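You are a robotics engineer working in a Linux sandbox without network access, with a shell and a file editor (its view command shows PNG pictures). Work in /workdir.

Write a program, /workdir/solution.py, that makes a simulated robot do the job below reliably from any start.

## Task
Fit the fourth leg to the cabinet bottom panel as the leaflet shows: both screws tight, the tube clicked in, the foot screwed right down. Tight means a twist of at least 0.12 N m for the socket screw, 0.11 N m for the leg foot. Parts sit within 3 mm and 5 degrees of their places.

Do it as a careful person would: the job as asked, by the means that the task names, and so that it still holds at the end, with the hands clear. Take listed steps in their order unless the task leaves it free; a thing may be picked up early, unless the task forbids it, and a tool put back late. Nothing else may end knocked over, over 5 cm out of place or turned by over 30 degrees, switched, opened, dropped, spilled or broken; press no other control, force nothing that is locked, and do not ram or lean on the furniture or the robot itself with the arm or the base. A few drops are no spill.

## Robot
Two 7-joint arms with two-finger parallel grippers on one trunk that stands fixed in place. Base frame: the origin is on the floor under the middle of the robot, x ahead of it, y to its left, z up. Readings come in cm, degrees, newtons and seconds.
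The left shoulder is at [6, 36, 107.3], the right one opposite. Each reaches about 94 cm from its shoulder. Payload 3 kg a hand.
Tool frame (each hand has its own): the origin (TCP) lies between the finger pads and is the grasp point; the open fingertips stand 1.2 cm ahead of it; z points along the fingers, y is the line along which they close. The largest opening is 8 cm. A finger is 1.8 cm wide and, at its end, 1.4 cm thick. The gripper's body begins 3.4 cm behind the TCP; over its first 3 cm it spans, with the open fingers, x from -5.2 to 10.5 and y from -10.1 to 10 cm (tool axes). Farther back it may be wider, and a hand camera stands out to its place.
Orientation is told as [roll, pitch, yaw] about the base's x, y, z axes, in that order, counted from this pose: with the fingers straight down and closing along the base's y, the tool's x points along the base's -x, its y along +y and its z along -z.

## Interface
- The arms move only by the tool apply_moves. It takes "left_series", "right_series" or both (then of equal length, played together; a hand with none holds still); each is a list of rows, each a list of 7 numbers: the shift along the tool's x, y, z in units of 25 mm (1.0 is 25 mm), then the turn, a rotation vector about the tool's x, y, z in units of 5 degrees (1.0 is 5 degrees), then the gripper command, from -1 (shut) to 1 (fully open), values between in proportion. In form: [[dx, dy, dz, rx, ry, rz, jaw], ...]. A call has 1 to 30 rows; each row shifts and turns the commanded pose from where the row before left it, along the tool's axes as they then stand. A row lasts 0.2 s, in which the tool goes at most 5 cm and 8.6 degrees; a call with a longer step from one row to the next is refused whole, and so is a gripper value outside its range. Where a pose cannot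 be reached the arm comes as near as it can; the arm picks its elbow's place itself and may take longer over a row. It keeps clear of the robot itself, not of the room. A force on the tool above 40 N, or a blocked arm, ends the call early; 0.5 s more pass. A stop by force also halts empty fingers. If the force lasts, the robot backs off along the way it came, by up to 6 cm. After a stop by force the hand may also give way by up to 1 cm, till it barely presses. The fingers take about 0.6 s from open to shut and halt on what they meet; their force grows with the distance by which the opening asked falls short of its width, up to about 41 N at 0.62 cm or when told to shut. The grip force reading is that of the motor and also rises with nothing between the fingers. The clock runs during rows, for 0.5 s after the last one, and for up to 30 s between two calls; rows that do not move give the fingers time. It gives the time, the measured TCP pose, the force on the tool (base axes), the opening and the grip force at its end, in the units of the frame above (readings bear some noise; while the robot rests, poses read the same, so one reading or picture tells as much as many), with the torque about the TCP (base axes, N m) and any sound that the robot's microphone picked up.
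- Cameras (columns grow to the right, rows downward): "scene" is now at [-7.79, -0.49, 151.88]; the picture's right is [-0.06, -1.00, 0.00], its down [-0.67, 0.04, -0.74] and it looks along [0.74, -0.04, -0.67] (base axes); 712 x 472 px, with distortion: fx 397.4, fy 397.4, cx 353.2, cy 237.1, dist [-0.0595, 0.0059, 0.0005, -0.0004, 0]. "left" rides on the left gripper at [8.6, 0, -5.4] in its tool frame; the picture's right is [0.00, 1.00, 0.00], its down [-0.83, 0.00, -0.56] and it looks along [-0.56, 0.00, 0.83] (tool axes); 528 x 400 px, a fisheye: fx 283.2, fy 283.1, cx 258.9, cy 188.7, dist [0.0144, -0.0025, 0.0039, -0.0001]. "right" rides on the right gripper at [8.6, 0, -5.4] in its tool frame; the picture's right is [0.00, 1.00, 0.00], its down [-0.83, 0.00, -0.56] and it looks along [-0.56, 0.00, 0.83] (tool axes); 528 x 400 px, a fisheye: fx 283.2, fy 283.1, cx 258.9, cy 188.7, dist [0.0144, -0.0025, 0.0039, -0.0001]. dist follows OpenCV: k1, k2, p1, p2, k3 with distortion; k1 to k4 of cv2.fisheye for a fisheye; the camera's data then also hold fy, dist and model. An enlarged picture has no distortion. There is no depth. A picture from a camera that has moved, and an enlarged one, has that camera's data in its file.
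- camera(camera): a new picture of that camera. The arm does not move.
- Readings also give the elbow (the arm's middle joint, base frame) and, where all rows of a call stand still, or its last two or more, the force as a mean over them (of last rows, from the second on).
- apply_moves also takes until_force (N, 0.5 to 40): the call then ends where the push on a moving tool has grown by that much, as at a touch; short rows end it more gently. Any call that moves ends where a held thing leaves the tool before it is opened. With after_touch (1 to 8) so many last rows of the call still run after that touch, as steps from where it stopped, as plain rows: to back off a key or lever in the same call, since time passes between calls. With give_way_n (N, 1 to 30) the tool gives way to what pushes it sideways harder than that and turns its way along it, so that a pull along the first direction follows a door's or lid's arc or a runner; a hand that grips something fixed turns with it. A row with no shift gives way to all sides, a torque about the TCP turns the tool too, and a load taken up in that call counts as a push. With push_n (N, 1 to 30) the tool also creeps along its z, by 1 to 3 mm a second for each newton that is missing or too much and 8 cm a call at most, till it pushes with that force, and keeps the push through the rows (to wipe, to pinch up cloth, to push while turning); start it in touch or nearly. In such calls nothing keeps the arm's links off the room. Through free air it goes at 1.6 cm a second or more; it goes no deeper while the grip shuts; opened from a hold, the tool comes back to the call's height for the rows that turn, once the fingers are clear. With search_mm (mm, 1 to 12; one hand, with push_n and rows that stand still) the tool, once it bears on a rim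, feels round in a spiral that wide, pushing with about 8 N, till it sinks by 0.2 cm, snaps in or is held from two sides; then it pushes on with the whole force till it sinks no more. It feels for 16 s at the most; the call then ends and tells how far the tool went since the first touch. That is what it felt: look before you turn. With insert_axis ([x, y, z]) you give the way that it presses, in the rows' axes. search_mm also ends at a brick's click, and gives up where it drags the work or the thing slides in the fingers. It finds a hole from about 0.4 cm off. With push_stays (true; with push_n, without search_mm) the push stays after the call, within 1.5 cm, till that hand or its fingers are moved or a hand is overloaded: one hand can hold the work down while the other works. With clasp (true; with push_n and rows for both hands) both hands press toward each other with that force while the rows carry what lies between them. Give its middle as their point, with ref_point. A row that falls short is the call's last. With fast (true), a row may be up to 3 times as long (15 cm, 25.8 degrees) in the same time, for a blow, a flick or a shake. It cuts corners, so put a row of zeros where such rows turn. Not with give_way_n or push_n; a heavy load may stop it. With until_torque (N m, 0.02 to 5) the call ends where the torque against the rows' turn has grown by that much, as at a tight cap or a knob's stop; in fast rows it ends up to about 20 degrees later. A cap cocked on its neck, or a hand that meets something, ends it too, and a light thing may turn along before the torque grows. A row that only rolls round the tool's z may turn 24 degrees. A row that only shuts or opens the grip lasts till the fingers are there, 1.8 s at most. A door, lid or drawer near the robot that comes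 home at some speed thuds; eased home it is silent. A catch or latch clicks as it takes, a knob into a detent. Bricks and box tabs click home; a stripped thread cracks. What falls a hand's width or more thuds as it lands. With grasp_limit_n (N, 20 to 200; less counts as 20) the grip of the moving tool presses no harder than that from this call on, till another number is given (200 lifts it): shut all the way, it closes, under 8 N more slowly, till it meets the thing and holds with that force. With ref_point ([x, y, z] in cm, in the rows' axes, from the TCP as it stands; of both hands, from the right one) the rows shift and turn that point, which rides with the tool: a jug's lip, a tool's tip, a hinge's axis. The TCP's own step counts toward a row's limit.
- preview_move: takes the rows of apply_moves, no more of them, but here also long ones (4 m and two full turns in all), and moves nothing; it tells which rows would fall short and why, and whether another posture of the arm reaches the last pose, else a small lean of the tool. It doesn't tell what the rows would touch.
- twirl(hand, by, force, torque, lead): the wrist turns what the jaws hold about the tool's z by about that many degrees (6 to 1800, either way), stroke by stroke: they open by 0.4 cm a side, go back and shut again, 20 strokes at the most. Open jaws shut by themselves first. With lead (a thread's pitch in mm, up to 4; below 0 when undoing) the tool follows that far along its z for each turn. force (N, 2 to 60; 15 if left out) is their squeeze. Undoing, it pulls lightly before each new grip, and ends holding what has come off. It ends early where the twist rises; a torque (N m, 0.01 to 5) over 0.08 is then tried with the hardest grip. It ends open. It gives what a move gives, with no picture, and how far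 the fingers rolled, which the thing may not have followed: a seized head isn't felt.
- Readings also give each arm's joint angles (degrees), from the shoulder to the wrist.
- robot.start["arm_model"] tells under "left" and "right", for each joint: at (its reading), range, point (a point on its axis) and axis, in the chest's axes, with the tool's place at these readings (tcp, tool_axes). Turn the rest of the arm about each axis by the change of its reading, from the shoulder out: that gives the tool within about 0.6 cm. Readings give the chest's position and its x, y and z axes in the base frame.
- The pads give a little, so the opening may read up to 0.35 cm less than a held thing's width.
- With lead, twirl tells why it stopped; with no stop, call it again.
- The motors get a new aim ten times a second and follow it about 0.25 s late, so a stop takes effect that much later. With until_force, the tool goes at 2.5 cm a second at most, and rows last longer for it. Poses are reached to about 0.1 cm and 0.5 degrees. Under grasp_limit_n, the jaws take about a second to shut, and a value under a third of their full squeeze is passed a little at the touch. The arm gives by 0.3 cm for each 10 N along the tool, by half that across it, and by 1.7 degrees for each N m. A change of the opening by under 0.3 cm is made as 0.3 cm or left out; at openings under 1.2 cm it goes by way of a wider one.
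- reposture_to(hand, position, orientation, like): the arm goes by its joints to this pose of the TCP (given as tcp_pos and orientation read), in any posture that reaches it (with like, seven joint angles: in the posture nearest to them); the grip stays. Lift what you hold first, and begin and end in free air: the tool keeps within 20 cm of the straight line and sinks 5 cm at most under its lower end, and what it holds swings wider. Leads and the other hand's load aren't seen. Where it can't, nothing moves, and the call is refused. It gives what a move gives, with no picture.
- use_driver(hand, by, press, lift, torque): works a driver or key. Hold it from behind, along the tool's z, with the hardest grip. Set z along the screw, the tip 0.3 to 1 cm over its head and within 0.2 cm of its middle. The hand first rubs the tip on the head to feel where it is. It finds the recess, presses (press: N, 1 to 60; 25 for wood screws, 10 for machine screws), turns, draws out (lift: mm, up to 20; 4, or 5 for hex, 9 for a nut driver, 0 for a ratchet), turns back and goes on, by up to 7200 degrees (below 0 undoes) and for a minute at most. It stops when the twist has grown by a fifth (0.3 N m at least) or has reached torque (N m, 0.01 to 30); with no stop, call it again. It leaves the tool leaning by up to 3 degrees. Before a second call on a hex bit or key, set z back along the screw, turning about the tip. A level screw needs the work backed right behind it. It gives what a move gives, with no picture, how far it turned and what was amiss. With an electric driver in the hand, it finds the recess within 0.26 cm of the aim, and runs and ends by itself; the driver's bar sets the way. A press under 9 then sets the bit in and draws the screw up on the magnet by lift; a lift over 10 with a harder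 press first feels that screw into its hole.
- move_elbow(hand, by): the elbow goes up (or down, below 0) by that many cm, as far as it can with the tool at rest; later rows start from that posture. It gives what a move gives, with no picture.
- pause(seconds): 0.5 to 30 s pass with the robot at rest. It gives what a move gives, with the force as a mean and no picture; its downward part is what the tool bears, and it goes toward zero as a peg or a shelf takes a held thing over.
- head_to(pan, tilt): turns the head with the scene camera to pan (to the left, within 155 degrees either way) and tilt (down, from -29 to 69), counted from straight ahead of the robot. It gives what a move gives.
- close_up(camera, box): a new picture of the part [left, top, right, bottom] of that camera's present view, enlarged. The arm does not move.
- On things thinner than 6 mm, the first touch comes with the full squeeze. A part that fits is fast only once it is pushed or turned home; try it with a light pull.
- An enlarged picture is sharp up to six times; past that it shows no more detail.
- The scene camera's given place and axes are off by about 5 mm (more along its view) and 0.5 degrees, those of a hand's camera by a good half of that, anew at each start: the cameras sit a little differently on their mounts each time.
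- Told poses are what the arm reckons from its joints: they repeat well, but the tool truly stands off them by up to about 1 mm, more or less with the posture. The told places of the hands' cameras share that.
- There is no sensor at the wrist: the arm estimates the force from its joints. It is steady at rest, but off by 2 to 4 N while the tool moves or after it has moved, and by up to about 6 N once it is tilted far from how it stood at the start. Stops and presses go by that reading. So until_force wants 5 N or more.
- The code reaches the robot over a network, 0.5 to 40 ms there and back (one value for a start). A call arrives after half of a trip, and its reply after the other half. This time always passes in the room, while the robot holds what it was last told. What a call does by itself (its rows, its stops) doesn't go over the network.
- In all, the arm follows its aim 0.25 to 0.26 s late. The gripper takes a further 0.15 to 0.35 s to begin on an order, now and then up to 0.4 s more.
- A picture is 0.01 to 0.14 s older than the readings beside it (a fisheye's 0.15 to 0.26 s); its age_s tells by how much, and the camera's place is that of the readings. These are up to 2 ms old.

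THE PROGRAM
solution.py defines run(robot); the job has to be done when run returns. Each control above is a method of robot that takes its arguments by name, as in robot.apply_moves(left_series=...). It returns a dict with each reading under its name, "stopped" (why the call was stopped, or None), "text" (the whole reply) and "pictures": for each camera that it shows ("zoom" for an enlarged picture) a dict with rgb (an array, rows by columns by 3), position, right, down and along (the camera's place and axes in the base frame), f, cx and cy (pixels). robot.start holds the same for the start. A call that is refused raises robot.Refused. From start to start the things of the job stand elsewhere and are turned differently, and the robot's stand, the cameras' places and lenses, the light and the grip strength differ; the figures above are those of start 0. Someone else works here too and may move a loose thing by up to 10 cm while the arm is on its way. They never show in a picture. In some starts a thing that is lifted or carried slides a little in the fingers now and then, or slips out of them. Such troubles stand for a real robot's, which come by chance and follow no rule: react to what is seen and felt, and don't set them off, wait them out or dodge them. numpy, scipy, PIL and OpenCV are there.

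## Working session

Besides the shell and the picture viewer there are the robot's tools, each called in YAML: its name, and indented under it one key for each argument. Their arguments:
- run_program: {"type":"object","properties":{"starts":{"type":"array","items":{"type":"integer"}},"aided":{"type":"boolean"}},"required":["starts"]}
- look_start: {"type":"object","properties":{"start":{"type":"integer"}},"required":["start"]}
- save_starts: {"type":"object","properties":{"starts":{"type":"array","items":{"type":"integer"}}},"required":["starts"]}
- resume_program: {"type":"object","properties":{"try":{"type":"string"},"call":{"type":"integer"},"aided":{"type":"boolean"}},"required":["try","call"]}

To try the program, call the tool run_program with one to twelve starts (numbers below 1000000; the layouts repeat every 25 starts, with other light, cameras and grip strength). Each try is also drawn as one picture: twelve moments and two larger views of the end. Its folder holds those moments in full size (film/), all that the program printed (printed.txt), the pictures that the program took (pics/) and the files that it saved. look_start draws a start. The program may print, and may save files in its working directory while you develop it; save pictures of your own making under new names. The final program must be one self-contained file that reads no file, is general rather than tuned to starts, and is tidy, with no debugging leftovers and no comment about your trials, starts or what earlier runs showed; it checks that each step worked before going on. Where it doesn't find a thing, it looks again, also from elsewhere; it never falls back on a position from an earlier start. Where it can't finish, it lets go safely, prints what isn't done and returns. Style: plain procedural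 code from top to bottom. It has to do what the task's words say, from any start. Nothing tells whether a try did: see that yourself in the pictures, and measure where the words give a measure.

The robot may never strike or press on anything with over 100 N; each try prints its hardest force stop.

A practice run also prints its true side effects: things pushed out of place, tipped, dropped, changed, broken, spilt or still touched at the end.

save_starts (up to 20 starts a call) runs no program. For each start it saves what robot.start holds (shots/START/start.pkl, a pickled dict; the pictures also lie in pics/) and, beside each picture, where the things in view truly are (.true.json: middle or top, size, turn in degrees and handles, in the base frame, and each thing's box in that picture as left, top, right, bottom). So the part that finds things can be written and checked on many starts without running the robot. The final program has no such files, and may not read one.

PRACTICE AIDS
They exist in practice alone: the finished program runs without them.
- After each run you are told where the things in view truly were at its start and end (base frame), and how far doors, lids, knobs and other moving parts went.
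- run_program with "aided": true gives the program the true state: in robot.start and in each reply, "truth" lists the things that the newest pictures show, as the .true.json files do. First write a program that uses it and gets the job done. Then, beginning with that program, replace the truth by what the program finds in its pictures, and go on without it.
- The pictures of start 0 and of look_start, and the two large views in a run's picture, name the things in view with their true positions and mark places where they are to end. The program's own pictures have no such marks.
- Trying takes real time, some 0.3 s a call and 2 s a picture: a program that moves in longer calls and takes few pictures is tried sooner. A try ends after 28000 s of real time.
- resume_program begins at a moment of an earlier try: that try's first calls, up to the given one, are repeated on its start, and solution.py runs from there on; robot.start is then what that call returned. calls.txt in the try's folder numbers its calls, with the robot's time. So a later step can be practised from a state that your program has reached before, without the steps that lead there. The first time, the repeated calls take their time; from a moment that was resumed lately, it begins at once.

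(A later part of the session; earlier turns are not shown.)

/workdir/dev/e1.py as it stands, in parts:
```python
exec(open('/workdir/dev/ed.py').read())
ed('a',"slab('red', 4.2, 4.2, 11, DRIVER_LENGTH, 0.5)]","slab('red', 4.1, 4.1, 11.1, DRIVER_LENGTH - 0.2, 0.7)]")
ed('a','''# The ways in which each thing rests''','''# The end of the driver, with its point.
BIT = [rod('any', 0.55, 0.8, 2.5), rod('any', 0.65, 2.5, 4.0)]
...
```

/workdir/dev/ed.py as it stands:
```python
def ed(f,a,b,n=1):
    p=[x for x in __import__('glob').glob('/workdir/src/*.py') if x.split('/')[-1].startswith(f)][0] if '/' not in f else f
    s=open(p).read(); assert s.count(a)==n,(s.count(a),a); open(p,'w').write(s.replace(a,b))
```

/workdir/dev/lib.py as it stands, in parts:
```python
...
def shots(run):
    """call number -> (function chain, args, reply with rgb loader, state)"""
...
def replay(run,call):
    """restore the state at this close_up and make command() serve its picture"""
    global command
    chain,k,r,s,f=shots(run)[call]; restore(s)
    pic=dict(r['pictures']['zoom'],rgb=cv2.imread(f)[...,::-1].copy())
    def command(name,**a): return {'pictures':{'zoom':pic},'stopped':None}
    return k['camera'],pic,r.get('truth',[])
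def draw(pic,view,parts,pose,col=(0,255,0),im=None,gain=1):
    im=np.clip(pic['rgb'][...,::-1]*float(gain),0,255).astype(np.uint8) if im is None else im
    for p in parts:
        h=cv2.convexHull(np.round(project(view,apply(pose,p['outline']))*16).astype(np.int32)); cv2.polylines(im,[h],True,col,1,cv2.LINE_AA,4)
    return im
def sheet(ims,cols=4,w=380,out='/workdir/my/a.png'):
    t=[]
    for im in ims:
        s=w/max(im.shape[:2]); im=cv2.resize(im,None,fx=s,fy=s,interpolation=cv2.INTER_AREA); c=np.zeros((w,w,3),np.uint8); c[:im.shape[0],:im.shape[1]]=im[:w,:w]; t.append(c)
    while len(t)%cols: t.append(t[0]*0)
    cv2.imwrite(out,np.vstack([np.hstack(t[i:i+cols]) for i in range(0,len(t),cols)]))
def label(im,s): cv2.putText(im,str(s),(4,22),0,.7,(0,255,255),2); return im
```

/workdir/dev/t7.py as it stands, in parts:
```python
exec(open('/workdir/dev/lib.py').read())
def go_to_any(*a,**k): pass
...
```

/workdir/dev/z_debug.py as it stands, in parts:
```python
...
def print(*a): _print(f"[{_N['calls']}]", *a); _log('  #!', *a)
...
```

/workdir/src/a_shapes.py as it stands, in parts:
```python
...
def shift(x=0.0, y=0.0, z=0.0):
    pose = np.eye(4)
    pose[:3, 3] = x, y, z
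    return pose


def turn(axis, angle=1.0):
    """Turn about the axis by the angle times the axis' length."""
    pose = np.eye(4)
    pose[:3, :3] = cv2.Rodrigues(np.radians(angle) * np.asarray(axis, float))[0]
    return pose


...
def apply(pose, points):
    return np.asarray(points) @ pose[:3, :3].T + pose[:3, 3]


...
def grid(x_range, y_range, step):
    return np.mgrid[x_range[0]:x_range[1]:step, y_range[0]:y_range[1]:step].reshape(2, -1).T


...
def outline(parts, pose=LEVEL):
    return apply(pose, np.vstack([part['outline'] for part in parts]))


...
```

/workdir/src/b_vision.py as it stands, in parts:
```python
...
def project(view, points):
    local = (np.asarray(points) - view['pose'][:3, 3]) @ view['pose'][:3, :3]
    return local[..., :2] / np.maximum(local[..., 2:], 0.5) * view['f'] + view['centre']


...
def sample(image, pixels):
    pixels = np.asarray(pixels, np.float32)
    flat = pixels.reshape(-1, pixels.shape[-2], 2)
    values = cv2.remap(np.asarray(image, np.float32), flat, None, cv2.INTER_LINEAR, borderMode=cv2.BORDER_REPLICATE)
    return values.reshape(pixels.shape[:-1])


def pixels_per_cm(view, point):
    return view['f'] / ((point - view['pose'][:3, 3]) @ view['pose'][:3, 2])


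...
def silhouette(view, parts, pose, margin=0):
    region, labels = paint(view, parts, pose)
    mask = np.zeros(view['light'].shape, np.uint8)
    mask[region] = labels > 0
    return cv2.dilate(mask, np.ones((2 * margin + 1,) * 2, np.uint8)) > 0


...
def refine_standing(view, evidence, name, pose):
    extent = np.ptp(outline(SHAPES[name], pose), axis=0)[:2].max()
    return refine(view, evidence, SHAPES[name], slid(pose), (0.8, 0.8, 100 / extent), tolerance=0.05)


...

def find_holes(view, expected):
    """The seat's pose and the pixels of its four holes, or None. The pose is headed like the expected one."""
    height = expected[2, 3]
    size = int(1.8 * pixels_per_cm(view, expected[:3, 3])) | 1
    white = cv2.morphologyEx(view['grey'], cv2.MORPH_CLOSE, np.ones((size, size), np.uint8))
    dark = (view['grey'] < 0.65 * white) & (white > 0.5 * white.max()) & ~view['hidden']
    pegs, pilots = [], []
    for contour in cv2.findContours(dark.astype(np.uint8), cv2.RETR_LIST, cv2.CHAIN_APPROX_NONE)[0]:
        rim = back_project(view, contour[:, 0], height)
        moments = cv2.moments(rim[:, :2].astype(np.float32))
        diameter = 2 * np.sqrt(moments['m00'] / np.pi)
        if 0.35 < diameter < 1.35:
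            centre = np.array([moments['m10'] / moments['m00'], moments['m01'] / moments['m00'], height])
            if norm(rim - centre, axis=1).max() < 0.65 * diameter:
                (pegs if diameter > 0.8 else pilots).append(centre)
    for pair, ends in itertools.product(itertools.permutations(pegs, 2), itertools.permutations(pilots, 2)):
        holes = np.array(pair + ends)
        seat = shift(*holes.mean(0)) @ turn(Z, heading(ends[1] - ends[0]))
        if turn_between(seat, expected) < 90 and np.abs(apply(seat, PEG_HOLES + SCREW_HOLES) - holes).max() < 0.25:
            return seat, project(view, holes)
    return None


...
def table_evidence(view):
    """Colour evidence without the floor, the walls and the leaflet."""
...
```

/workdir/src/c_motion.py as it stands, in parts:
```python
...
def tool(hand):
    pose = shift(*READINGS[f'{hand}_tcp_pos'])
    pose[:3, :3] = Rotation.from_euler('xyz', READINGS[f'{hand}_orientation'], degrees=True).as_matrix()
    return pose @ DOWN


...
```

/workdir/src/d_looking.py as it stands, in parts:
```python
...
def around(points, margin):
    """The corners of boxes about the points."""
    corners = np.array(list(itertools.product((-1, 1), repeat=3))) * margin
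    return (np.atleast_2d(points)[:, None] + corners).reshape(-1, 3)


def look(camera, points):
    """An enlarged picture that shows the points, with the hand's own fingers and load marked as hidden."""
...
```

```bash
cd /workdir; cat src/f_job.py; cat dev/z_debug.py; cat dev/lib.py
```

```text
# ---------------------------------------------------------------- the job

SCREW_SET = -0.1                              # height of a screw's tip over the panel when it stands in its hole
SCREWS = list(zip(('first screw', 'second screw'), SCREW_HOLES))
HAND_OVER = {}                                # the tools' poses when the driver changed hands


def find_things():
    survey()
    for name in loose(THINGS):
        ensure_known(name)
    align_head_camera()


def seat_strain(panel):
    """How far the left arm is from its limit when it works upright at the seat."""
    points = apply(panel @ SEAT, [(x, 0, z) for x in (-3.3, 3.3) for z in (2, 24)])
    return max(stretch('left', pointing(point)) for point in points) - REACH


def sweep(goal):
    """The panel's poses on a straight way to the goal."""
    way = goal[:3, 3] - PLACES['panel'][:3, 3]
    return [shift(*way * share) @ PLACES['panel'] for share in (0.25, 0.5, 0.75, 1)]


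def drag_panel(goal):
    """Slide the panel to the goal by one of its legs."""
    options = [option for x, y in FITTED
               for option in grasps(['left'], (x, y, PANEL_TOP + LEG_HEIGHT - 0.6), (0, 15, -15, 30, -30))]
    way = goal[:3, 3] - PLACES['panel'][:3, 3]
    moved = shift(*way) @ PLACES['panel']
    if not take('panel', options, [(0, moved)], find=lambda hand, name: None, rise=0):
        raise Trouble('the left hand cannot take the panel')
    try:
        move('left', shift(*way) @ tool('left'), step=0.8)
    finally:
        if 'left' in HELD:
            dragged = tool('left') @ HELD['left'][1]
            PLACES['panel'] = shift(*dragged[:2, 3], TABLE) @ turn(Z, heading(dragged[:3, 0]))
            release('left')


def bring_panel():
    """If the seat is out of the left arm's reach, draw the panel nearer. The screwdriver may have to make room."""
    ensure_known('panel')
    if seat_strain(PLACES['panel']) < -1.2:
        return

    def in_the_way(goal, name, pose):
        return min(gaps(apply(pose, thing_skin(name)), SHAPES['panel'], panel).min() for panel in sweep(goal)) < 1.2

    def penalty(goal):
        if seat_strain(goal) > -2.7 or not on_table(outline(SHAPES['panel'], goal), -4).all():
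            return np.inf
        crowding = max(12 - outline(SHAPES['panel'], goal)[:, 1].min(), 0) * (distance(goal, PLACES['panel']) > 4)
        return crowding + sum((6 if name == 'screwdriver' else np.inf) for name, pose in PLACES.items()
                              if name != 'panel' and in_the_way(goal, name, pose))

    options = [(norm(way), shift(*way) @ PLACES['panel']) for way in grid((-24, 3), (-12, 13), 1.0)]
    _, goal = next(best_first(options, penalty), (0, None))
    if goal is None:
        raise Trouble('there is no room to bring the panel within reach')
    here = PLACES.get('screwdriver')
    if here is not None and in_the_way(goal, 'screwdriver', here):
        def extra_cost(spot):
            needed = -16 < middle(SHAPES['screwdriver'], spot)[1] < goal[1, 3]
            if spot[0, 3] > 74 or in_the_way(goal, 'screwdriver', spot):
                return np.inf
            return distance(spot, here) / 20 + 10 * needed

        carry('screwdriver', lambda: free_spots('screwdriver', (0, -45, 45, -90, 90), extra_cost))
    drag_panel(goal)
    sight_seat()


def join_panel(name, part_count):
    """From now on the thing is a part of the panel."""
    DONE.append(name)
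    PLACES.pop(name, None)
    SHAPES['panel'] = SHAPES['panel'][:2 + 4 * len(FITTED)] + leg(*SEAT[:3, 3])[:part_count]


def seat_socket():
    def goals():
        return [(0, seat()), (0, seat() @ turn(Z, 180))]

    ensure_known('panel')
    if not holds('left', 'socket'):
        fetch('socket', from_above('socket', (0, 12, -12, 24, -24)), goals())
    sight_seat()
    measure_load()
    _, pose = go_over('left', goals(), PEG + 1.5)
    settle('left', shift(z=PEG + 0.25) @ pose)
    move('left', shift(z=-0.8) @ pose, step=0.2, until_force=14)
    if tool('left')[2, 3] > pose[2, 3] + PEG / 2:
        feel_for_hole('left', 14, 4)
    if tool('left')[2, 3] > pose[2, 3] + 0.3:
        move('left', shift(z=3) @ tool('left'))
        raise Trouble('the pegs of the socket did not go in')
    release('left')
    join_panel('socket', 2)


def take_screw(stand):
    options = [(cost + 12 * grasp[0, 1] ** 2, hand, grasp) for cost, hand, grasp in from_above('screw')]
    for _ in range(2):
        if not any(holds(hand, 'screw block') for hand in SIDE):
            ensure_known('screw block')
            PLACES['screw'] = PLACES['screw block'] @ shift(*stand)
            try:
                if take('screw', options, find=sight_screw):
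                    return
            finally:
                PLACES.pop('screw', None)
        carry('screw block', lambda: spots_for_left('screw block', np.add(SCREW_STANDS, GRIP_HEIGHT['screw'] * Z)))
    raise Trouble('the left hand cannot take a screw')


def set_screws():
    """Stand both screws in their holes with the fingers."""
    for (screw, hole), stand in zip(SCREWS, SCREW_STANDS):
        if screw not in DONE:
            ensure_known('panel')
            if not holds('left', 'screw'):
                take_screw(stand)
            sight_seat()
            measure_load()
            lower_into(any_turn(seat() @ shift(*hole) @ shift(z=SCREW_SET)), PLATE - SCREW_SET + 0.3, 5, 0.28)
            release('left')
            DONE.append(screw)


def put_back(name):
    if name not in HOMES:
        return
    if not any(holds(hand, name) for hand in SIDE):
        ensure_known(name)
    home = HOMES[name]
    if name == 'panel':
        drag_panel(home)
    else:
        carry(name, lambda: [(0, home)])
    del HOMES[name]


def fetch_driver():
    """The right hand draws the driver from its block, from the side, and the left one takes it from behind."""
    if not holds('right', 'driver'):
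        ensure_known('driver')
        ensure_known('tool block')
        sight_tool_block()
        options = [(abs(yaw) / 5, 'right', turn(Z, yaw) @ pointing((-1, 0, 14.6), 0, 62)) for yaw in range(-10, 21, 5)]
        if not take('driver', options, find=check_driver, rise=9):
            raise Trouble('the right hand cannot take the driver')
        HAND_OVER['drawn'] = tool('right')
    giving = pointing((69, 10, 103), 35, 62)
    taking = pointing(apply(giving @ HELD['right'][1], [0, 0, 19.8]), 35 - 180)
    hand_over('right', giving, taking, 8)
    measure_load()
    HAND_OVER.update(right=giving, driver=taking @ HELD['left'][1])


def drive_screws():
    if not holds('left', 'driver'):
        fetch_driver()
    for screw, hole in SCREWS:
        if f'{screw} tight' not in DONE:
            ensure_known('panel')
            sight_seat()
            measure_load()
            head = seat() @ shift(*hole) @ shift(z=SCREW_SET + SCREW_LENGTH)
            _, pose = go_over('left', any_turn(shift(z=0.55) @ head), 2)
            settle('left', pose)
            reply = command('use_driver', hand='left', by=3600, press=15, lift=4)
            tip = (tool('left') @ HELD['left'][1])[2, 3]
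            move('left', shift(z=4) @ tool('left'), step=1)
            if 'twist' not in (reply['stopped'] or '') or tip > head[2, 3] - 0.7:
                raise Trouble(f'the {screw} was not driven home: {reply["stopped"]}')
            DONE.append(f'{screw} tight')


def return_driver():
    """Hand the driver back as it was handed over, and lower it into its hole."""
    if 'driver' not in HOMES:
        return
    if holds('left', 'driver'):
        measure_load()
        hand_over('left', HAND_OVER['driver'] @ inv(HELD['left'][1]), HAND_OVER['right'], 8)
    if not holds('right', 'driver'):
        raise Trouble('no hand holds the driver')
    drawn = HAND_OVER['drawn']
    go('right', drawn)
    settle('right', shift(z=-2) @ drawn)
    if move('right', shift(z=-4) @ drawn, step=0.3, until_force=7):
        feel_for_hole('right', 9, 10)
    move('right', shift(z=drawn[2, 3] - 9.3 - tool('right')[2, 3]) @ tool('right'), step=0.5, until_force=12)
    if tool('right')[2, 3] > drawn[2, 3] - 7.5:
        move('right', drawn, step=1)
        raise Trouble('the driver does not go into its block')
    release('right')
    PLACES['driver'] = HOMES.pop('driver')
    park('right')


def stand_tube_down():
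    """The left hand has the tube by the wrong end. It stands it where the right hand can take it from the side."""
    def extra_cost(goal):
        near = room(around(goal[:3, 3] + [-3, -4, 0], [6, 6, 2]))
        return norm(goal[:2, 3] - (64, -4)) / 10 + 3 * (3 - near) if abs(goal[1, 3]) < 24 else np.inf

    set_down('left', free_spots('tube', range(0, 360, 45), extra_cost, STANCES['tube'][1] @ turn(Y, 180)))


def fetch_tube():
    """Get the tube into the left hand, by its countersunk end."""
    if not holds('right', 'tube'):
        if holds('left', 'tube'):
            stand_tube_down()
        else:
            ensure_known('tube')
            face_tube()
        if PLACES['tube'][2, 2] > 0.5:
            return fetch('tube', from_above('tube'))
        # The left hand will come to the free end, so the camera may be on that side only where it leans well away.
        options = [option for option in side_grasps(['right'], -2.3, (110, 100, 120, 90, 80, 70))
                   if option[2][2, 0] < 0 or option[2][2, 2] > 0.1]
        if not (take('tube', options) or clear_away('tube') and take('tube', options)):
            raise Trouble('the right hand cannot take the tube')
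    in_hand = HELD['right'][1]
    lean = angle_between(in_hand[:3, 2], -Z) / 2
    taking = pointing((62, 6, 94.5), -90, lean)
    givings = [taking @ inv(pointing((0, 0, GRIP_HEIGHT['tube']), yaw)) @ inv(in_hand) for yaw in np.arange(0, 360, 7.5)]
    hand_over('right', min(givings, key=lambda giving: giving[2, 2]), taking, 7)


def click_tube():
    ensure_known('panel')
    if not holds('left', 'tube') or HELD['left'][1][2, 2] > 0:
        fetch_tube()
    sight_seat()
    measure_load()
    home = seat() @ shift(z=PLATE + TUBE_LENGTH / 2)
    lower_into(any_turn(shift(z=0.25) @ home), BOSS - PLATE + 0.1, 8, 0.8)
    reply = follow('left', rows_along('left', [shift(z=-0.1 * row) @ tool('left') for row in range(1, 17)]), until_force=28)
    if 'snap' not in reply.get('heard', ''):
        move('left', shift(z=5) @ tool('left'), step=0.5)
        HELD['left'] = 'tube', HELD['left'][1] @ turn(Y, 180)
        raise Trouble('the tube did not click in')
    release('left')
    join_panel('tube', 3)


def screw_foot():
    ensure_known('panel')
    if 'foot' not in DONE:
        if not holds('left', 'foot'):
            fetch('foot', from_above('foot'))
        sight_seat()
        measure_load()
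        lower_into(any_turn(seat() @ shift(z=TUBE_TOP - 0.6)), 0.9, 6, 0.25)
        height = (tool('left') @ HELD['left'][1])[2, 3] + GRIP_HEIGHT['foot']
        del HELD['left']
        join_panel('foot', 4)
        set_opening('left', 6.2)
        settle('left', pointing((*seat()[:2, 3], height), present_posture('left')[3]))
    for _ in range(5):
        reply = command('twirl', hand='left', by=1800, force=20, torque=0.22, lead=3)
        if 'torque' in (reply['stopped'] or ''):
            break
    top = tool('left')[2, 3] + FOOT_HEIGHT - GRIP_HEIGHT['foot']
    set_opening('left', 7.4)
    move('left', shift(z=6) @ tool('left'))
    if 'torque' not in (reply['stopped'] or '') or top > seat()[2, 3] + LEG_HEIGHT + 0.5:
        raise Trouble(f'the foot is not screwed down: {reply["stopped"]}')


def recover():
    """After trouble: see what the hands still hold, get them clear, and look for what has gone missing."""
    for hand in SIDE:
        if hand in HELD and abs(width(hand) - GRIPS[HELD[hand][0]][1]) > 0.6:
            del HELD[hand]
        if clearance(hand, tool(hand), width(hand), HELD.get(hand)) < 0.25:
            move(hand, shift(z=5) @ tool(hand), step=1)
    if any(name not in PLACES for name in loose(THINGS)):
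        survey()


def attempt(step):
    """Do a step; after trouble, try it again from what is then seen. Gives True if it is done."""
    for number in range(5):
        try:
            if number:
                recover()
            step()
            return True
        except Trouble as trouble:
            print('Trouble:', trouble)
    return False


def empty_hands():
    """Put down what the hands hold, wherever there is room."""
    for hand, (name, in_hand) in list(HELD.items()):
        here = tool(hand) @ in_hand
        stances = {'driver': shift(z=1) @ turn(Y, 60), 'tube': STANCES['tube'][1] @ turn(Y, 180 * (here[2, 2] < 0))}
        set_down(hand, free_spots(name, range(0, 360, 45), lambda goal: distance(goal, here) / 20,
                                  stances.get(name, STANCES.get(name, [LEVEL])[0])))


# Each step: what it is called, what does it, and whether the later work depends on it.
STEPS = [
    ('find the things', find_things, True),
    ('bring the panel within reach', bring_panel, True),
    ('measure the seat', calibrate_hand_camera, True),
    ('seat the socket', seat_socket, True),
    ('stand the screws in their holes', set_screws, True),
    ('put the screw block back', lambda: put_back('screw block'), False),
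    ('drive the screws', drive_screws, True),
    ('put the driver back', return_driver, False),
    ('click the tube in', click_tube, True),
    ('screw the foot down', screw_foot, True),
    ('put the parts block back', lambda: put_back('parts block'), False),
    ('put the panel back', lambda: put_back('panel'), False),
    ('put the screwdriver back', lambda: put_back('screwdriver'), False),
]


def start(robot):
    READINGS.update(robot.start, robot=robot)
    for hand in SIDE:
        LENSES[hand] = robot.start['pictures'][hand]
        MOUNTS[hand] = inv(tool(hand)) @ camera_pose(LENSES[hand])
    command('head_to', pan=0, tilt=42)
    LENSES['scene'] = command('camera', camera='scene')['pictures']['scene']


def run(robot):
    start(robot)
    undone, stuck = [], False
    for name, step, needed in STEPS:
        if (stuck and needed) or not attempt(step):
            undone.append(name)
            stuck = stuck or needed
            if step is not drive_screws:
                attempt(empty_hands)
    for hand in SIDE:
        attempt(lambda: park(hand))
    print('Not done: ' + '; '.join(undone) if undone else 'The leg is fitted.')


# ======== development harness
import pickle, traceback, base64, time
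np.set_printoptions(precision=2, suppress=True, linewidth=220)
_N = {'calls': 0, 'truth': [], 'replies': []}
_KEYS = 'PLACES HELD HOMES DONE EDGES FAULTS MOUNTS LENSES OPENING HAND_OVER'.split()
_NAMES = {'panel': 'cabinet bottom panel', 'driver': 'electric cross screwdriver', 'tool block': 'tool block', 'parts block': 'leg parts block',
          'screw block': 'screw block', 'screwdriver': 'cross screwdriver', 'socket': 'leg socket', 'foot': 'leg foot', 'tube': 'leg tube', 'screw': 'socket screw'}
def _log(*a):
    with open('log.txt', 'a') as f: f.write(' '.join(map(str, a)) + '\n')
def _state():
    s = {k: globals()[k] for k in _KEYS}
    s['LENSES'] = {c: {k: (v.shape if k == 'rgb' else v) for k, v in l.items()} for c, l in LENSES.items()}
    s['panel'] = len(SHAPES['panel']); s['READINGS'] = {k: v for k, v in READINGS.items() if k.startswith(('left_', 'right_', 'time'))}
    return pickle.dumps(s)
def _restore(b):
    s = pickle.loads(b)
    for k in _KEYS:
        o = globals()[k]; o.clear(); o.extend(s[k]) if isinstance(o, list) else o.update(s[k])
    for l in LENSES.values(): l['rgb'] = np.zeros(l['rgb'], np.uint8)
    SHAPES['panel'] = (SHAPES['panel'][:14] + leg(*SEAT[:3, 3]))[:s['panel']]; READINGS.update(s['READINGS'])
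def _err(name, pose):
    ts = [t for t in _N['truth'] if t['name'] == _NAMES.get(name)]
    if not ts: return ''
    c = apply(pose, [0, 0, .85]) if name == 'socket' else middle(SHAPES[name], pose)
    t = min(ts, key=lambda t: norm(c - t['centre']))
    return f"{name} err {c - t['centre']} tilt {angle_between(pose[:3, 2], Z):.1f}/{t.get('tilt')} yaw {wrap(heading(pose[:3, 0]) - t.get('yaw', 0), 180):.1f}"
_command = command
def command(name, **k):
    r = _command(name, **k); _N['calls'] += 1
    if 'truth' in r and r.get('pictures'): _N['truth'] = r['truth']
    _N['replies'].append((_N['calls'], name, k, {a: ({c: {x: y for x, y in p.items() if x != 'rgb'} for c, p in b.items()} if a == 'pictures' else b) for a, b in r.items() if a != 'text'}, _state() if name == 'close_up' else None))
    fr = '>'.join(f.name for f in traceback.extract_stack()[:-1] if f.name in globals() and f.name not in ('run', 'attempt', 'follow', '_run') and f.name[0] != '_')
    h = k.get('hand') or ('left' if 'left_series' in k else 'right' if 'right_series' in k else None)
    if name != 'pause' and (name != 'preview_move' or len(r) > 4 and any('short' in x for x in r)):
        s = f"{_N['calls']} t{READINGS['time_s']:.0f} {fr} {name if name != 'apply_moves' else ''}"
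        if h and name != 'preview_move': s += f" {h[0].upper()} {np.array(READINGS[h + '_tcp_pos'])} {np.round(READINGS[h + '_orientation']).astype(int)} F{np.round(READINGS[h + '_force']).astype(int)} w{width(h)} j{np.round(READINGS[h + '_joint angles'])[[2, 4, 5, 6]].astype(int)}"
        s += ''.join(f" |{x}: {str(r[x])[:110]}" for x in r if (x in ('heard', 'turned', 'fingers rolled') or 'reach' in x or 'short' in x or 'went' in x or x == 'stopped') and r[x])
        _log(s)
    return r
def _watch(fn, after):
    f = globals()[fn]
    def _w(*a, **k):
        r = f(*a, **k); after(r, *a, **k); return r
    globals()[fn] = _w
_watch('notice', lambda r, *a: [_log('  # seen', _err(n, PLACES[n])) for n in r[0]])
_watch('sight_screw', lambda r, *a: _log('  # screw', _err('screw', PLACES['screw'])))
_watch('find_tip', lambda r, *a: _log('  # tip contrast %.3f' % r[1], [r[0] - t['pivot'] for t in _N['truth'] if t['name'].endswith('screwdriver shaft')]))
_watch('fit_outline', lambda r, *a: _log('  # outline share %.2f' % r[1]))
_watch('sight_holes', lambda r: _log('  # seat', seat()[:3, 3], '%.2f' % heading(seat()[:3, 0])))
_watch('sight_seat', lambda r, *a: _log('  # seat', seat()[:3, 3], '%.2f' % heading(seat()[:3, 0]), _err('socket', seat()) if 'socket' in DONE else ''))
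_watch('measure_load', lambda r: _log('  # load', HELD['left'][1][:3, 3], HELD['left'][1][:3, 2], _err(HELD['left'][0], tool('left') @ HELD['left'][1])))
_watch('calibrate_hand_camera', lambda r: _log('  # fault', FAULTS['left'][:3, 3], turn_vector(FAULTS['left']), seat()[:3, 3]))
STEPS[2] = STEPS[2][0], calibrate_hand_camera, True
_print = print
def print(*a): _print(f"[{_N['calls']}]", *a); _log('  #!', *a)
_attempt = attempt
def attempt(step):
    names = [n for n, s, _ in STEPS if s is step]
    if names:
        _log('#STEP', names[0], 'call', _N['calls']); open(f"state_{_N['calls']}_{_ALL.index(names[0])}.pkl", 'wb').write(_state())
    return _attempt(step)
_ALL = [n for n, *_ in STEPS]
_run = run
def run(robot):
    global start
    if _RESUME:
        _N['calls'] = _RESUME[0]
        def start(robot): _restore(base64.b64decode(_RESUME[2])); READINGS['robot'] = robot
    STEPS[:] = STEPS[_RESUME[1] if _RESUME else 0:_LAST]
    try: _run(robot)
    except Exception: print(traceback.format_exc()[-900:])
    pickle.dump(_N['replies'], open('replies.pkl', 'wb'))
import glob,pickle,sys
exec(''.join(open(f).read() for f in sorted(glob.glob('/workdir/src/[a-f]_*.py'))))
np.set_printoptions(precision=2, suppress=True, linewidth=200)
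import re,json,os
def restore(b):
    s=pickle.loads(b)
    for k in 'PLACES HELD HOMES DONE EDGES FAULTS MOUNTS LENSES OPENING HAND_OVER'.split():
        o=globals()[k]; o.clear(); o.extend(s[k]) if isinstance(o,list) else o.update(s[k])
    for l in LENSES.values(): l['rgb']=np.zeros(l['rgb'],np.uint8)
    SHAPES['panel']=(SHAPES['panel'][:14]+leg(*SEAT[:3,3]))[:s['panel']]; READINGS.update(s['READINGS'])
_cache={}
def shots(run):
    """call number -> (function chain, args, reply with rgb loader, state)"""
    run=run if run.startswith('/') else glob.glob('/workdir/runs/'+run.replace('/','_start'))[0]
    if run not in _cache:
        R=[x for x in pickle.load(open(run+'/replies.pkl','rb')) if x[4]]
        chain={int(l.split()[0]):l.split()[2] for l in open(run+'/log.txt') if re.match(r'\d+ t.* close_up',l)}
        files=sorted(glob.glob(run+'/pics/*_zoom.png'),key=lambda f:int(f.split('/')[-1].split('_')[0]))[-len(R):]
        _cache[run]={n:(chain[n],k,r,s,f) for (n,_,k,r,s),f in zip(R,files)}
    return _cache[run]
def replay(run,call):
    """restore the state at this close_up and make command() serve its picture"""
    global command
    chain,k,r,s,f=shots(run)[call]; restore(s)
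    pic=dict(r['pictures']['zoom'],rgb=cv2.imread(f)[...,::-1].copy())
    def command(name,**a): return {'pictures':{'zoom':pic},'stopped':None}
    return k['camera'],pic,r.get('truth',[])
def draw(pic,view,parts,pose,col=(0,255,0),im=None,gain=1):
    im=np.clip(pic['rgb'][...,::-1]*float(gain),0,255).astype(np.uint8) if im is None else im
    for p in parts:
        h=cv2.convexHull(np.round(project(view,apply(pose,p['outline']))*16).astype(np.int32)); cv2.polylines(im,[h],True,col,1,cv2.LINE_AA,4)
    return im
def sheet(ims,cols=4,w=380,out='/workdir/my/a.png'):
    t=[]
    for im in ims:
        s=w/max(im.shape[:2]); im=cv2.resize(im,None,fx=s,fy=s,interpolation=cv2.INTER_AREA); c=np.zeros((w,w,3),np.uint8); c[:im.shape[0],:im.shape[1]]=im[:w,:w]; t.append(c)
    while len(t)%cols: t.append(t[0]*0)
    cv2.imwrite(out,np.vstack([np.hstack(t[i:i+cols]) for i in range(0,len(t),cols)]))
def label(im,s): cv2.putText(im,str(s),(4,22),0,.7,(0,255,255),2); return im
```

```bash
cd /workdir; cat > dev/t8.py <<'E'
exec(open('/workdir/dev/lib.py').read())
ims=[]
for run,call in [('025/100',305),('025/100',312),('025/100',324),('025/106',324),('025/106',382),('025/106',332)]:
    if call not in shots(run): print('no',run,call); continue
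    cam,pic,truth=replay(run,call)
    print(run,call,shots(run)[call][0],cam,[ (t['centre'],t.get('tilt')) for t in truth if t['name']=='leg tube'], PLACES.get('tube',LEVEL)[:3,3])
    view=look(cam,around(outline(SHAPES['tube'],PLACES['tube']),[5,5,0]))
    ev=table_evidence(view)
    im=draw(pic,view,SHAPES['tube'],PLACES['tube'])
    ims.append(label(im,f'{run}:{call}'))
    ims.append(cv2.cvtColor(((ev['grey']+1)*127).astype(np.uint8),cv2.COLOR_GRAY2BGR))
    p,s=refine_standing(view,ev,'tube',PLACES['tube']); print(' share',s,p[:3,3])
    smooth = cv2.blur(view['warm'], (7, 7))
    lit = (view['light'] > np.median(view['light']) - 0.7) & ~view['hidden']
    blue = lit & (smooth < np.percentile(smooth[lit], 4) + 0.08)
    m=silhouette(view,SHAPES['tube'],PLACES['tube'])
    for key in ('light','warm','red'):
        v=view[key]-np.median(view[key][blue]); print('  ',key,np.percentile(v[m],[5,25,50,75,95]))
sheet(ims,4,380)
E
python3 dev/t8.py
```

```text
025/100 305 click_tube>fetch_tube>take>sight>look right [([65.9, -1.1, 77.7], 180)] [66.02 -0.99 77.75]
 share 0.6590362888391323 [65.98 -1.35 77.75]
   light [-1.53 -0.64 -0.41  0.04  0.24]
   warm [-0.01  0.16  0.2   0.21  0.23]
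   red [-0.01  0.08  0.1   0.11  0.13]
025/100 312 click_tube>fetch_tube>face_tube>sight>look right [([65.9, -1.1, 77.7], 180)] [67.8  -0.27 75.7 ]
 share 0.5606022917717886 [68.74 -0.83 75.7 ]
   light [-0.91 -0.7  -0.55 -0.36  0.01]
   warm [0.   0.11 0.17 0.19 0.22]
   red [0.   0.05 0.08 0.1  0.12]
025/100 324 click_tube>fetch_tube>face_tube>sight>look right [([65.9, -1.1, 77.7], 180)] [67.78 -0.28 75.7 ]
 share 0.5340431272634305 [68.91 -0.65 75.7 ]
   light [-1.09 -0.84 -0.73 -0.51 -0.01]
   warm [-0.    0.12  0.16  0.19  0.22]
   red [-0.    0.05  0.08  0.1   0.12]
025/106 324 click_tube>fetch_tube>take>sight>look right [([60.1, 10.5, 77.7], 180)] [60.13 10.58 77.75]
 share 0.5873199129204625 [60.05 10.55 77.75]
   light [-1.48 -0.63 -0.42  0.03  0.23]
   warm [0.04 0.18 0.21 0.21 0.22]
   red [0.02 0.09 0.1  0.11 0.12]
025/106 382 click_tube>fetch_tube>take>sight>look right [] [60.13 12.58 77.75]
 share 0.599708991594431 [59.96 12.55 77.75]
   light [-1.44 -0.6  -0.4   0.02  0.25]
   warm [0.02 0.18 0.2  0.21 0.22]
   red [0.01 0.09 0.1  0.11 0.12]
no 025/106 332
```

View /workdir/my/a.png

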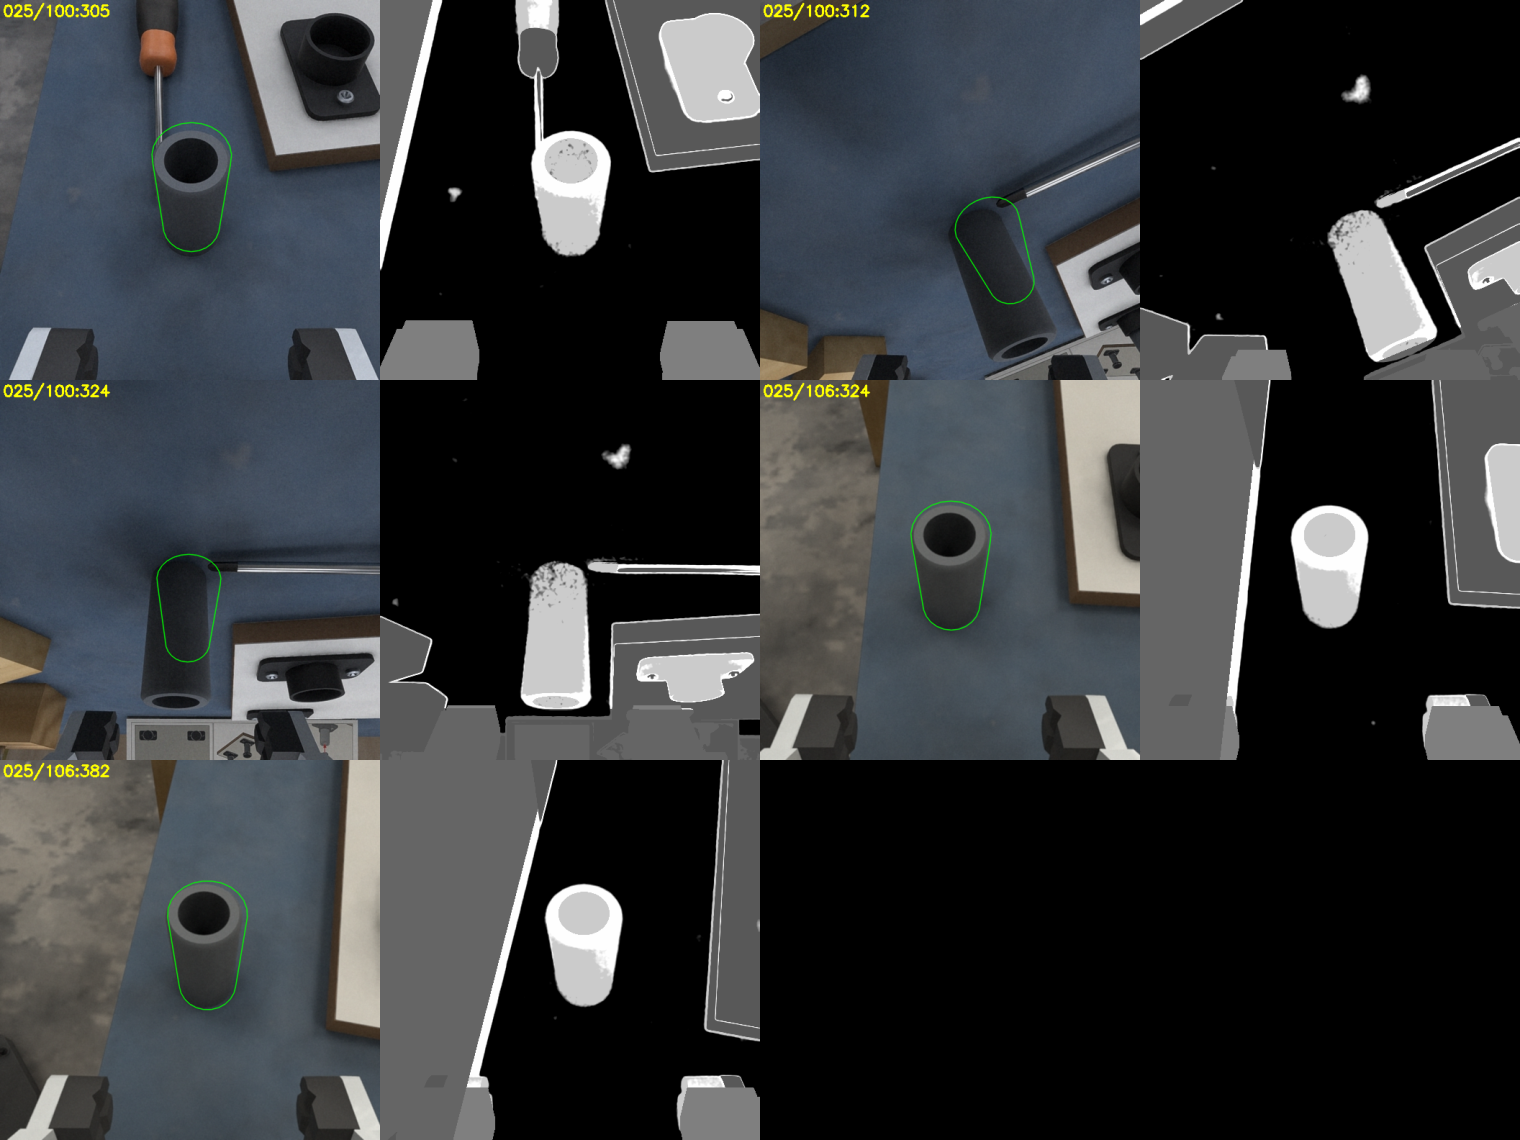

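```bash
cd /workdir; cat > dev/t9.py <<'E'
exec(open('/workdir/dev/lib.py').read())
ims=[]
for run,call in [('025/100',248),('025/106',249),('025/106',333),('025/101',231),('025/106',228)]:
    if call not in shots(run): print('no',run,call); continue
    cam,pic,truth=replay(run,call)
    print(run,call,shots(run)[call][0],cam,pic['rgb'].shape,[ t for t in truth if t['name']=='leg tube'], PLACES.get('tube',LEVEL)[:3,3])
    im=np.clip((pic['rgb'][...,::-1]/255.)**0.6*1.3*255,0,255).astype(np.uint8)
    ims.append(label(im,f'{run}:{call}'))
sheet(ims,3,500)
E
python3 dev/t9.py
```

```text
025/100 248 click_tube>fetch_tube>face_tube>look right (528, 528, 3) [{'name': 'leg tube', 'centre': [88.7, -39.9, 75.7], 'size': [3.4, 3.4, 7.5], 'yaw': 27.0, 'tilt': 90, 'foot_top_z': [74.0, 77.4]}] [ 88.78 -39.    75.7 ]
025/106 249 click_tube>fetch_tube>face_tube>look right (528, 528, 3) [{'name': 'leg tube', 'centre': [82.6, -14.3, 75.7], 'size': [3.4, 3.4, 7.5], 'yaw': -174.0, 'tilt': 90, 'foot_top_z': [73.4, 78.0]}] [ 82.69 -14.13  75.7 ]
025/106 333 click_tube>fetch_tube>face_tube>look left (528, 528, 3) [{'name': 'leg tube', 'centre': [60.1, 10.5, 77.7], 'size': [3.4, 3.4, 7.5], 'yaw': 36.0, 'tilt': 180, 'foot_top_z': [74.0, 81.5]}] [60.19 10.51 77.75]
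025/101 231 click_tube>fetch_tube>face_tube>look right (528, 528, 3) [{'name': 'leg tube', 'centre': [90.0, -36.8, 75.7], 'size': [3.4, 3.4, 7.5], 'yaw': 115.0, 'tilt': 90, 'foot_top_z': [74.0, 77.4]}] [ 90.05 -36.82  75.7 ]
025/106 228 click_tube>fetch_tube>face_tube>look right (528, 528, 3) [{'name': 'leg tube', 'centre': [81.3, -19.5, 75.7], 'size': [3.4, 3.4, 7.5], 'yaw': -110.0, 'tilt': 90, 'foot_top_z': [74.0, 77.4]}] [ 81.34 -19.42  75.7 ]
```

View /workdir/my/a.png

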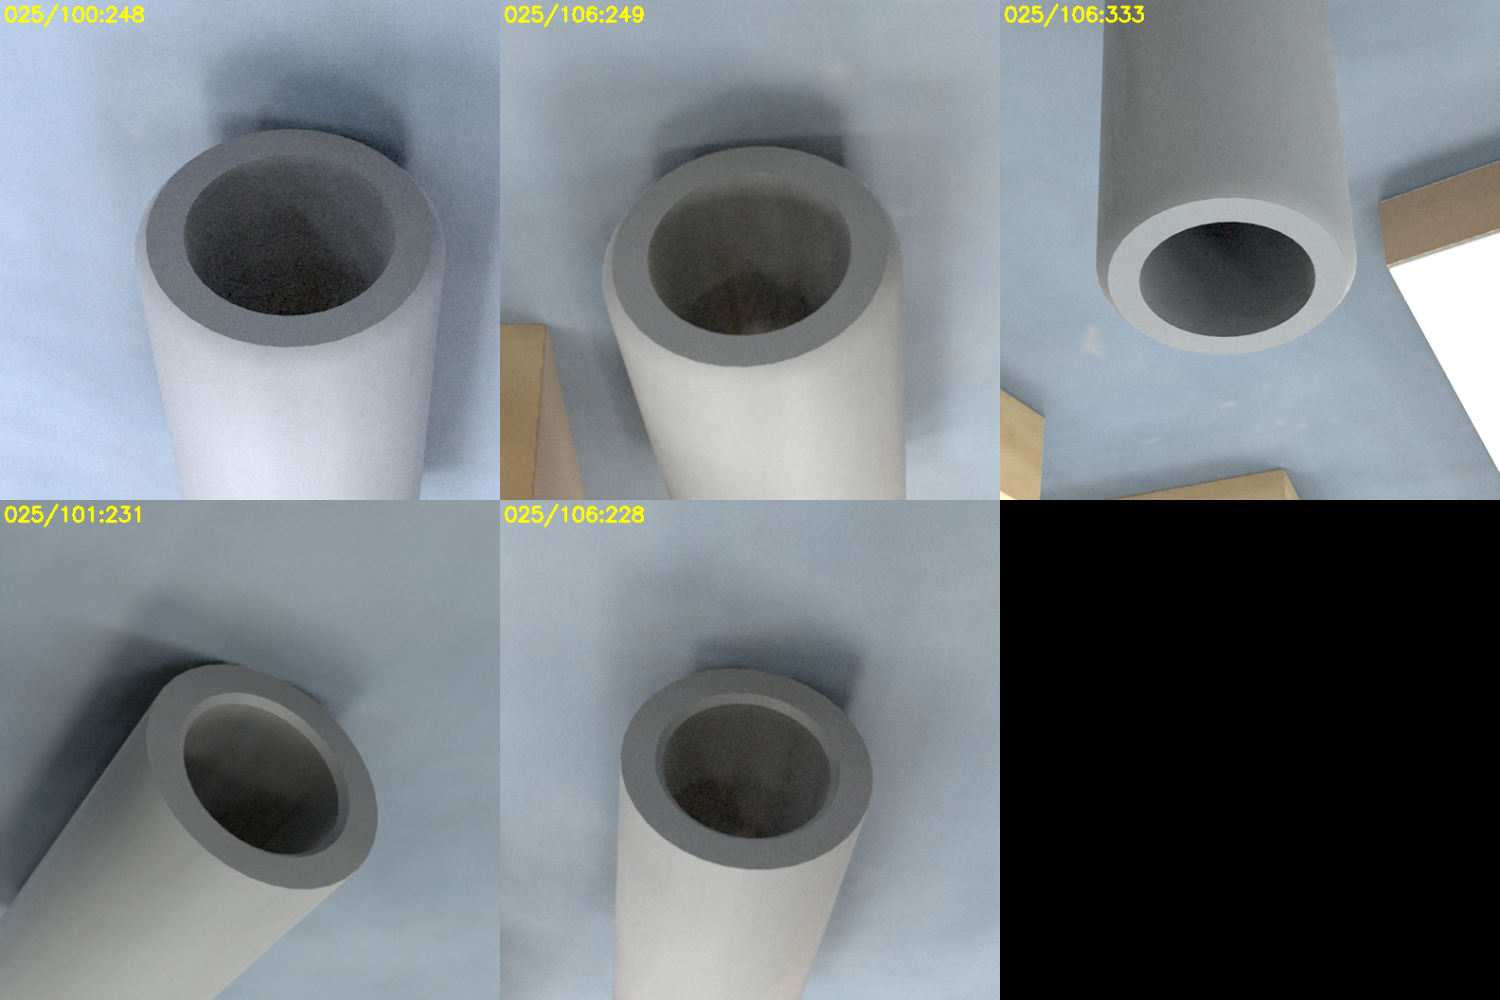

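```bash
cd /workdir; cat > dev/p1.py <<'E'
exec(open('/workdir/dev/ed.py').read())
ed('b', '''def find_holes(view, expected):''', '''def fit_tube_end(view, end, rings):
    """Lay the tube's flanks and the rings (radius, depth) of one end on the picture's edges. Gives their mean contrast."""
    eye = apply(inv(end), view['pose'][:3, 3])
    facing = np.arctan2(eye[1], eye[0])
    points, ways = [], []
    for (radius, depth), angle in itertools.product(rings, np.radians(np.arange(0, 360, 6))):
        if not depth or np.cos(angle) < -0.3:
            points.append([radius * np.cos(facing + angle), radius * np.sin(facing + angle), -depth])
            ways.append([-np.sin(facing + angle), np.cos(facing + angle), 0])
    for side, depth in itertools.product((-1, 1), np.arange(0.3, 2.3, 0.07)):
        angle = facing + side * np.arccos(min(1.7 / norm(eye[:2]), 1))
        points.append([1.7 * np.cos(angle), 1.7 * np.sin(angle), -depth])
        ways.append(Z)
    along = project(view, apply(end, np.add(points, 0.01 * np.array(ways)))) - project(view, apply(end, points))
    normals = along[:, ::-1] * [1, -1] / norm(along, axis=1, keepdims=True)
    scale = pixels_per_cm(view, end[:3, 3])

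    def contrast(images, pixels, reach):
        light, warm = (sample(image, pixels + reach * normals) - sample(image, pixels - reach * normals) for image in images)
        return np.tanh(np.hypot(light, 2 * warm) / 0.15).mean(-1)

    def pixels(values):
        return project(view, apply(shift(*view['pose'][:3, :3] @ values[:3]) @ end @ turn([*values[3:], 0], 10), points))

    values, best = np.zeros(5), 0.0
    for reach in (0.06, 0.035, 0.02):
        images = [cv2.GaussianBlur(view[key], (0, 0), 0.6 * reach * scale) for key in ('light', 'warm')]
        if not best:
            shifts = grid((-1.3, 1.3), (-1.3, 1.3), 0.04)
            values[:2] = shifts[contrast(images, pixels(values) + scale * shifts[:, None], reach * scale).argmax()]
        simplex = values + reach * np.vstack([np.zeros(5), np.diag([1, 1, 6, 3, 3])])
        fit = minimize(lambda values: -contrast(images, pixels(values), reach * scale), values,
                       method='Nelder-Mead', options=dict(initial_simplex=simplex, xatol=0.003, fatol=1.0))
        values, best = fit.x, -fit.fun
    return best


def find_holes(view, expected):''')
ed('a', '''# The ways in which each thing rests''', '''# The edges, as radius and depth, that show on the tube's two ends.
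COUNTERSUNK_END = [(1.7, 0), (1.28, 0), (1.175, 0.12)]
CHAMFERED_END = [(1.6, 0), (1.175, 0)]

# The ways in which each thing rests''')
E
python3 dev/p1.py
cat > dev/t9.py <<'E'
exec(open('/workdir/dev/lib.py').read())
import time
ims=[]
cases=[('025/100',248),('025/106',249),('025/106',333),('025/101',231),('025/106',228)]
if len(sys.argv)>1:
    cases=[(r,c) for a in sys.argv[1:] for r in sorted(glob.glob('/workdir/runs/'+a+'_start*')) if os.path.isdir(r) for c,v in shots(r).items() if v[0].endswith('face_tube>look')]
_min=minimize
def minimize(*a,**k):
    global last
    last=_min(*a,**k); return last
for run,call in cases:
    hand,pic,truth=replay(run,call)
    eye = (tool(hand) @ MOUNTS[hand])[:3, 3]
    end = max((PLACES['tube'], PLACES['tube'] @ turn(Y, 180)), key=lambda end: end[:3, 2] @ (eye - end[:3, 3]))@shift(z=TUBE_LENGTH/2)
    view = look(hand, around(end[:3,3], 1.9))
    t=time.time(); out=[]
    im=np.clip((pic['rgb'][...,::-1]/255.)**0.6*1.3*255,0,255).astype(np.uint8)
    for rings,col in ((COUNTERSUNK_END,(0,0,255)),(CHAMFERED_END,(0,200,0))):
        s=fit_tube_end(view,end,rings); out.append(s); v=last.x
        print('   ',v,end='')
        pose=shift(*view['pose'][:3, :3] @ v[:3]) @ end @ turn([*v[3:], 0], 10)
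        for r,d in rings:
            a=np.radians(np.arange(0,360,10))
            for p in project(view,apply(pose,np.c_[r*np.cos(a),r*np.sin(a),0*a-d])): cv2.circle(im,tuple(np.round(p).astype(int)),1,col,-1)
    print(run[-12:],call,'%.3f %.3f diff %.3f'%(*out,out[0]-out[1]),'%.1fs'%(time.time()-t))
    ims.append(label(im,f'{run[-7:]}:{call} {out[0]-out[1]:.2f}'))
sheet(ims,3 if len(ims)<7 else 6,500 if len(ims)<7 else 260)
E
python3 dev/t9.py
```

```text
    [-0.05 -0.29 -0.17  0.16 -0.4 ]    [ 0.06 -0.19 -0.69  0.07 -0.26]025/100 248 0.600 0.850 diff -0.250 0.2s
    [-0.01 -0.02  0.42  0.05  0.45]    [-0.03 -0.24  0.48  0.09 -0.23]025/106 249 0.644 0.856 diff -0.212 0.2s
    [ 0.02 -0.06  0.18  0.11 -0.46]    [ 0.01 -0.05  0.11  0.01 -0.13]025/106 333 0.653 0.914 diff -0.261 0.2s
    [ 0.14 -0.03  0.37  0.24 -0.  ]    [ 0.15  0.04 -0.08  0.15 -0.36]025/101 231 0.903 0.828 diff 0.075 0.2s
    [-0.02 -0.18  0.43  0.05 -0.1 ]    [-0.05 -0.12  0.08  0.17  0.41]025/106 228 0.871 0.794 diff 0.077 0.2s
```

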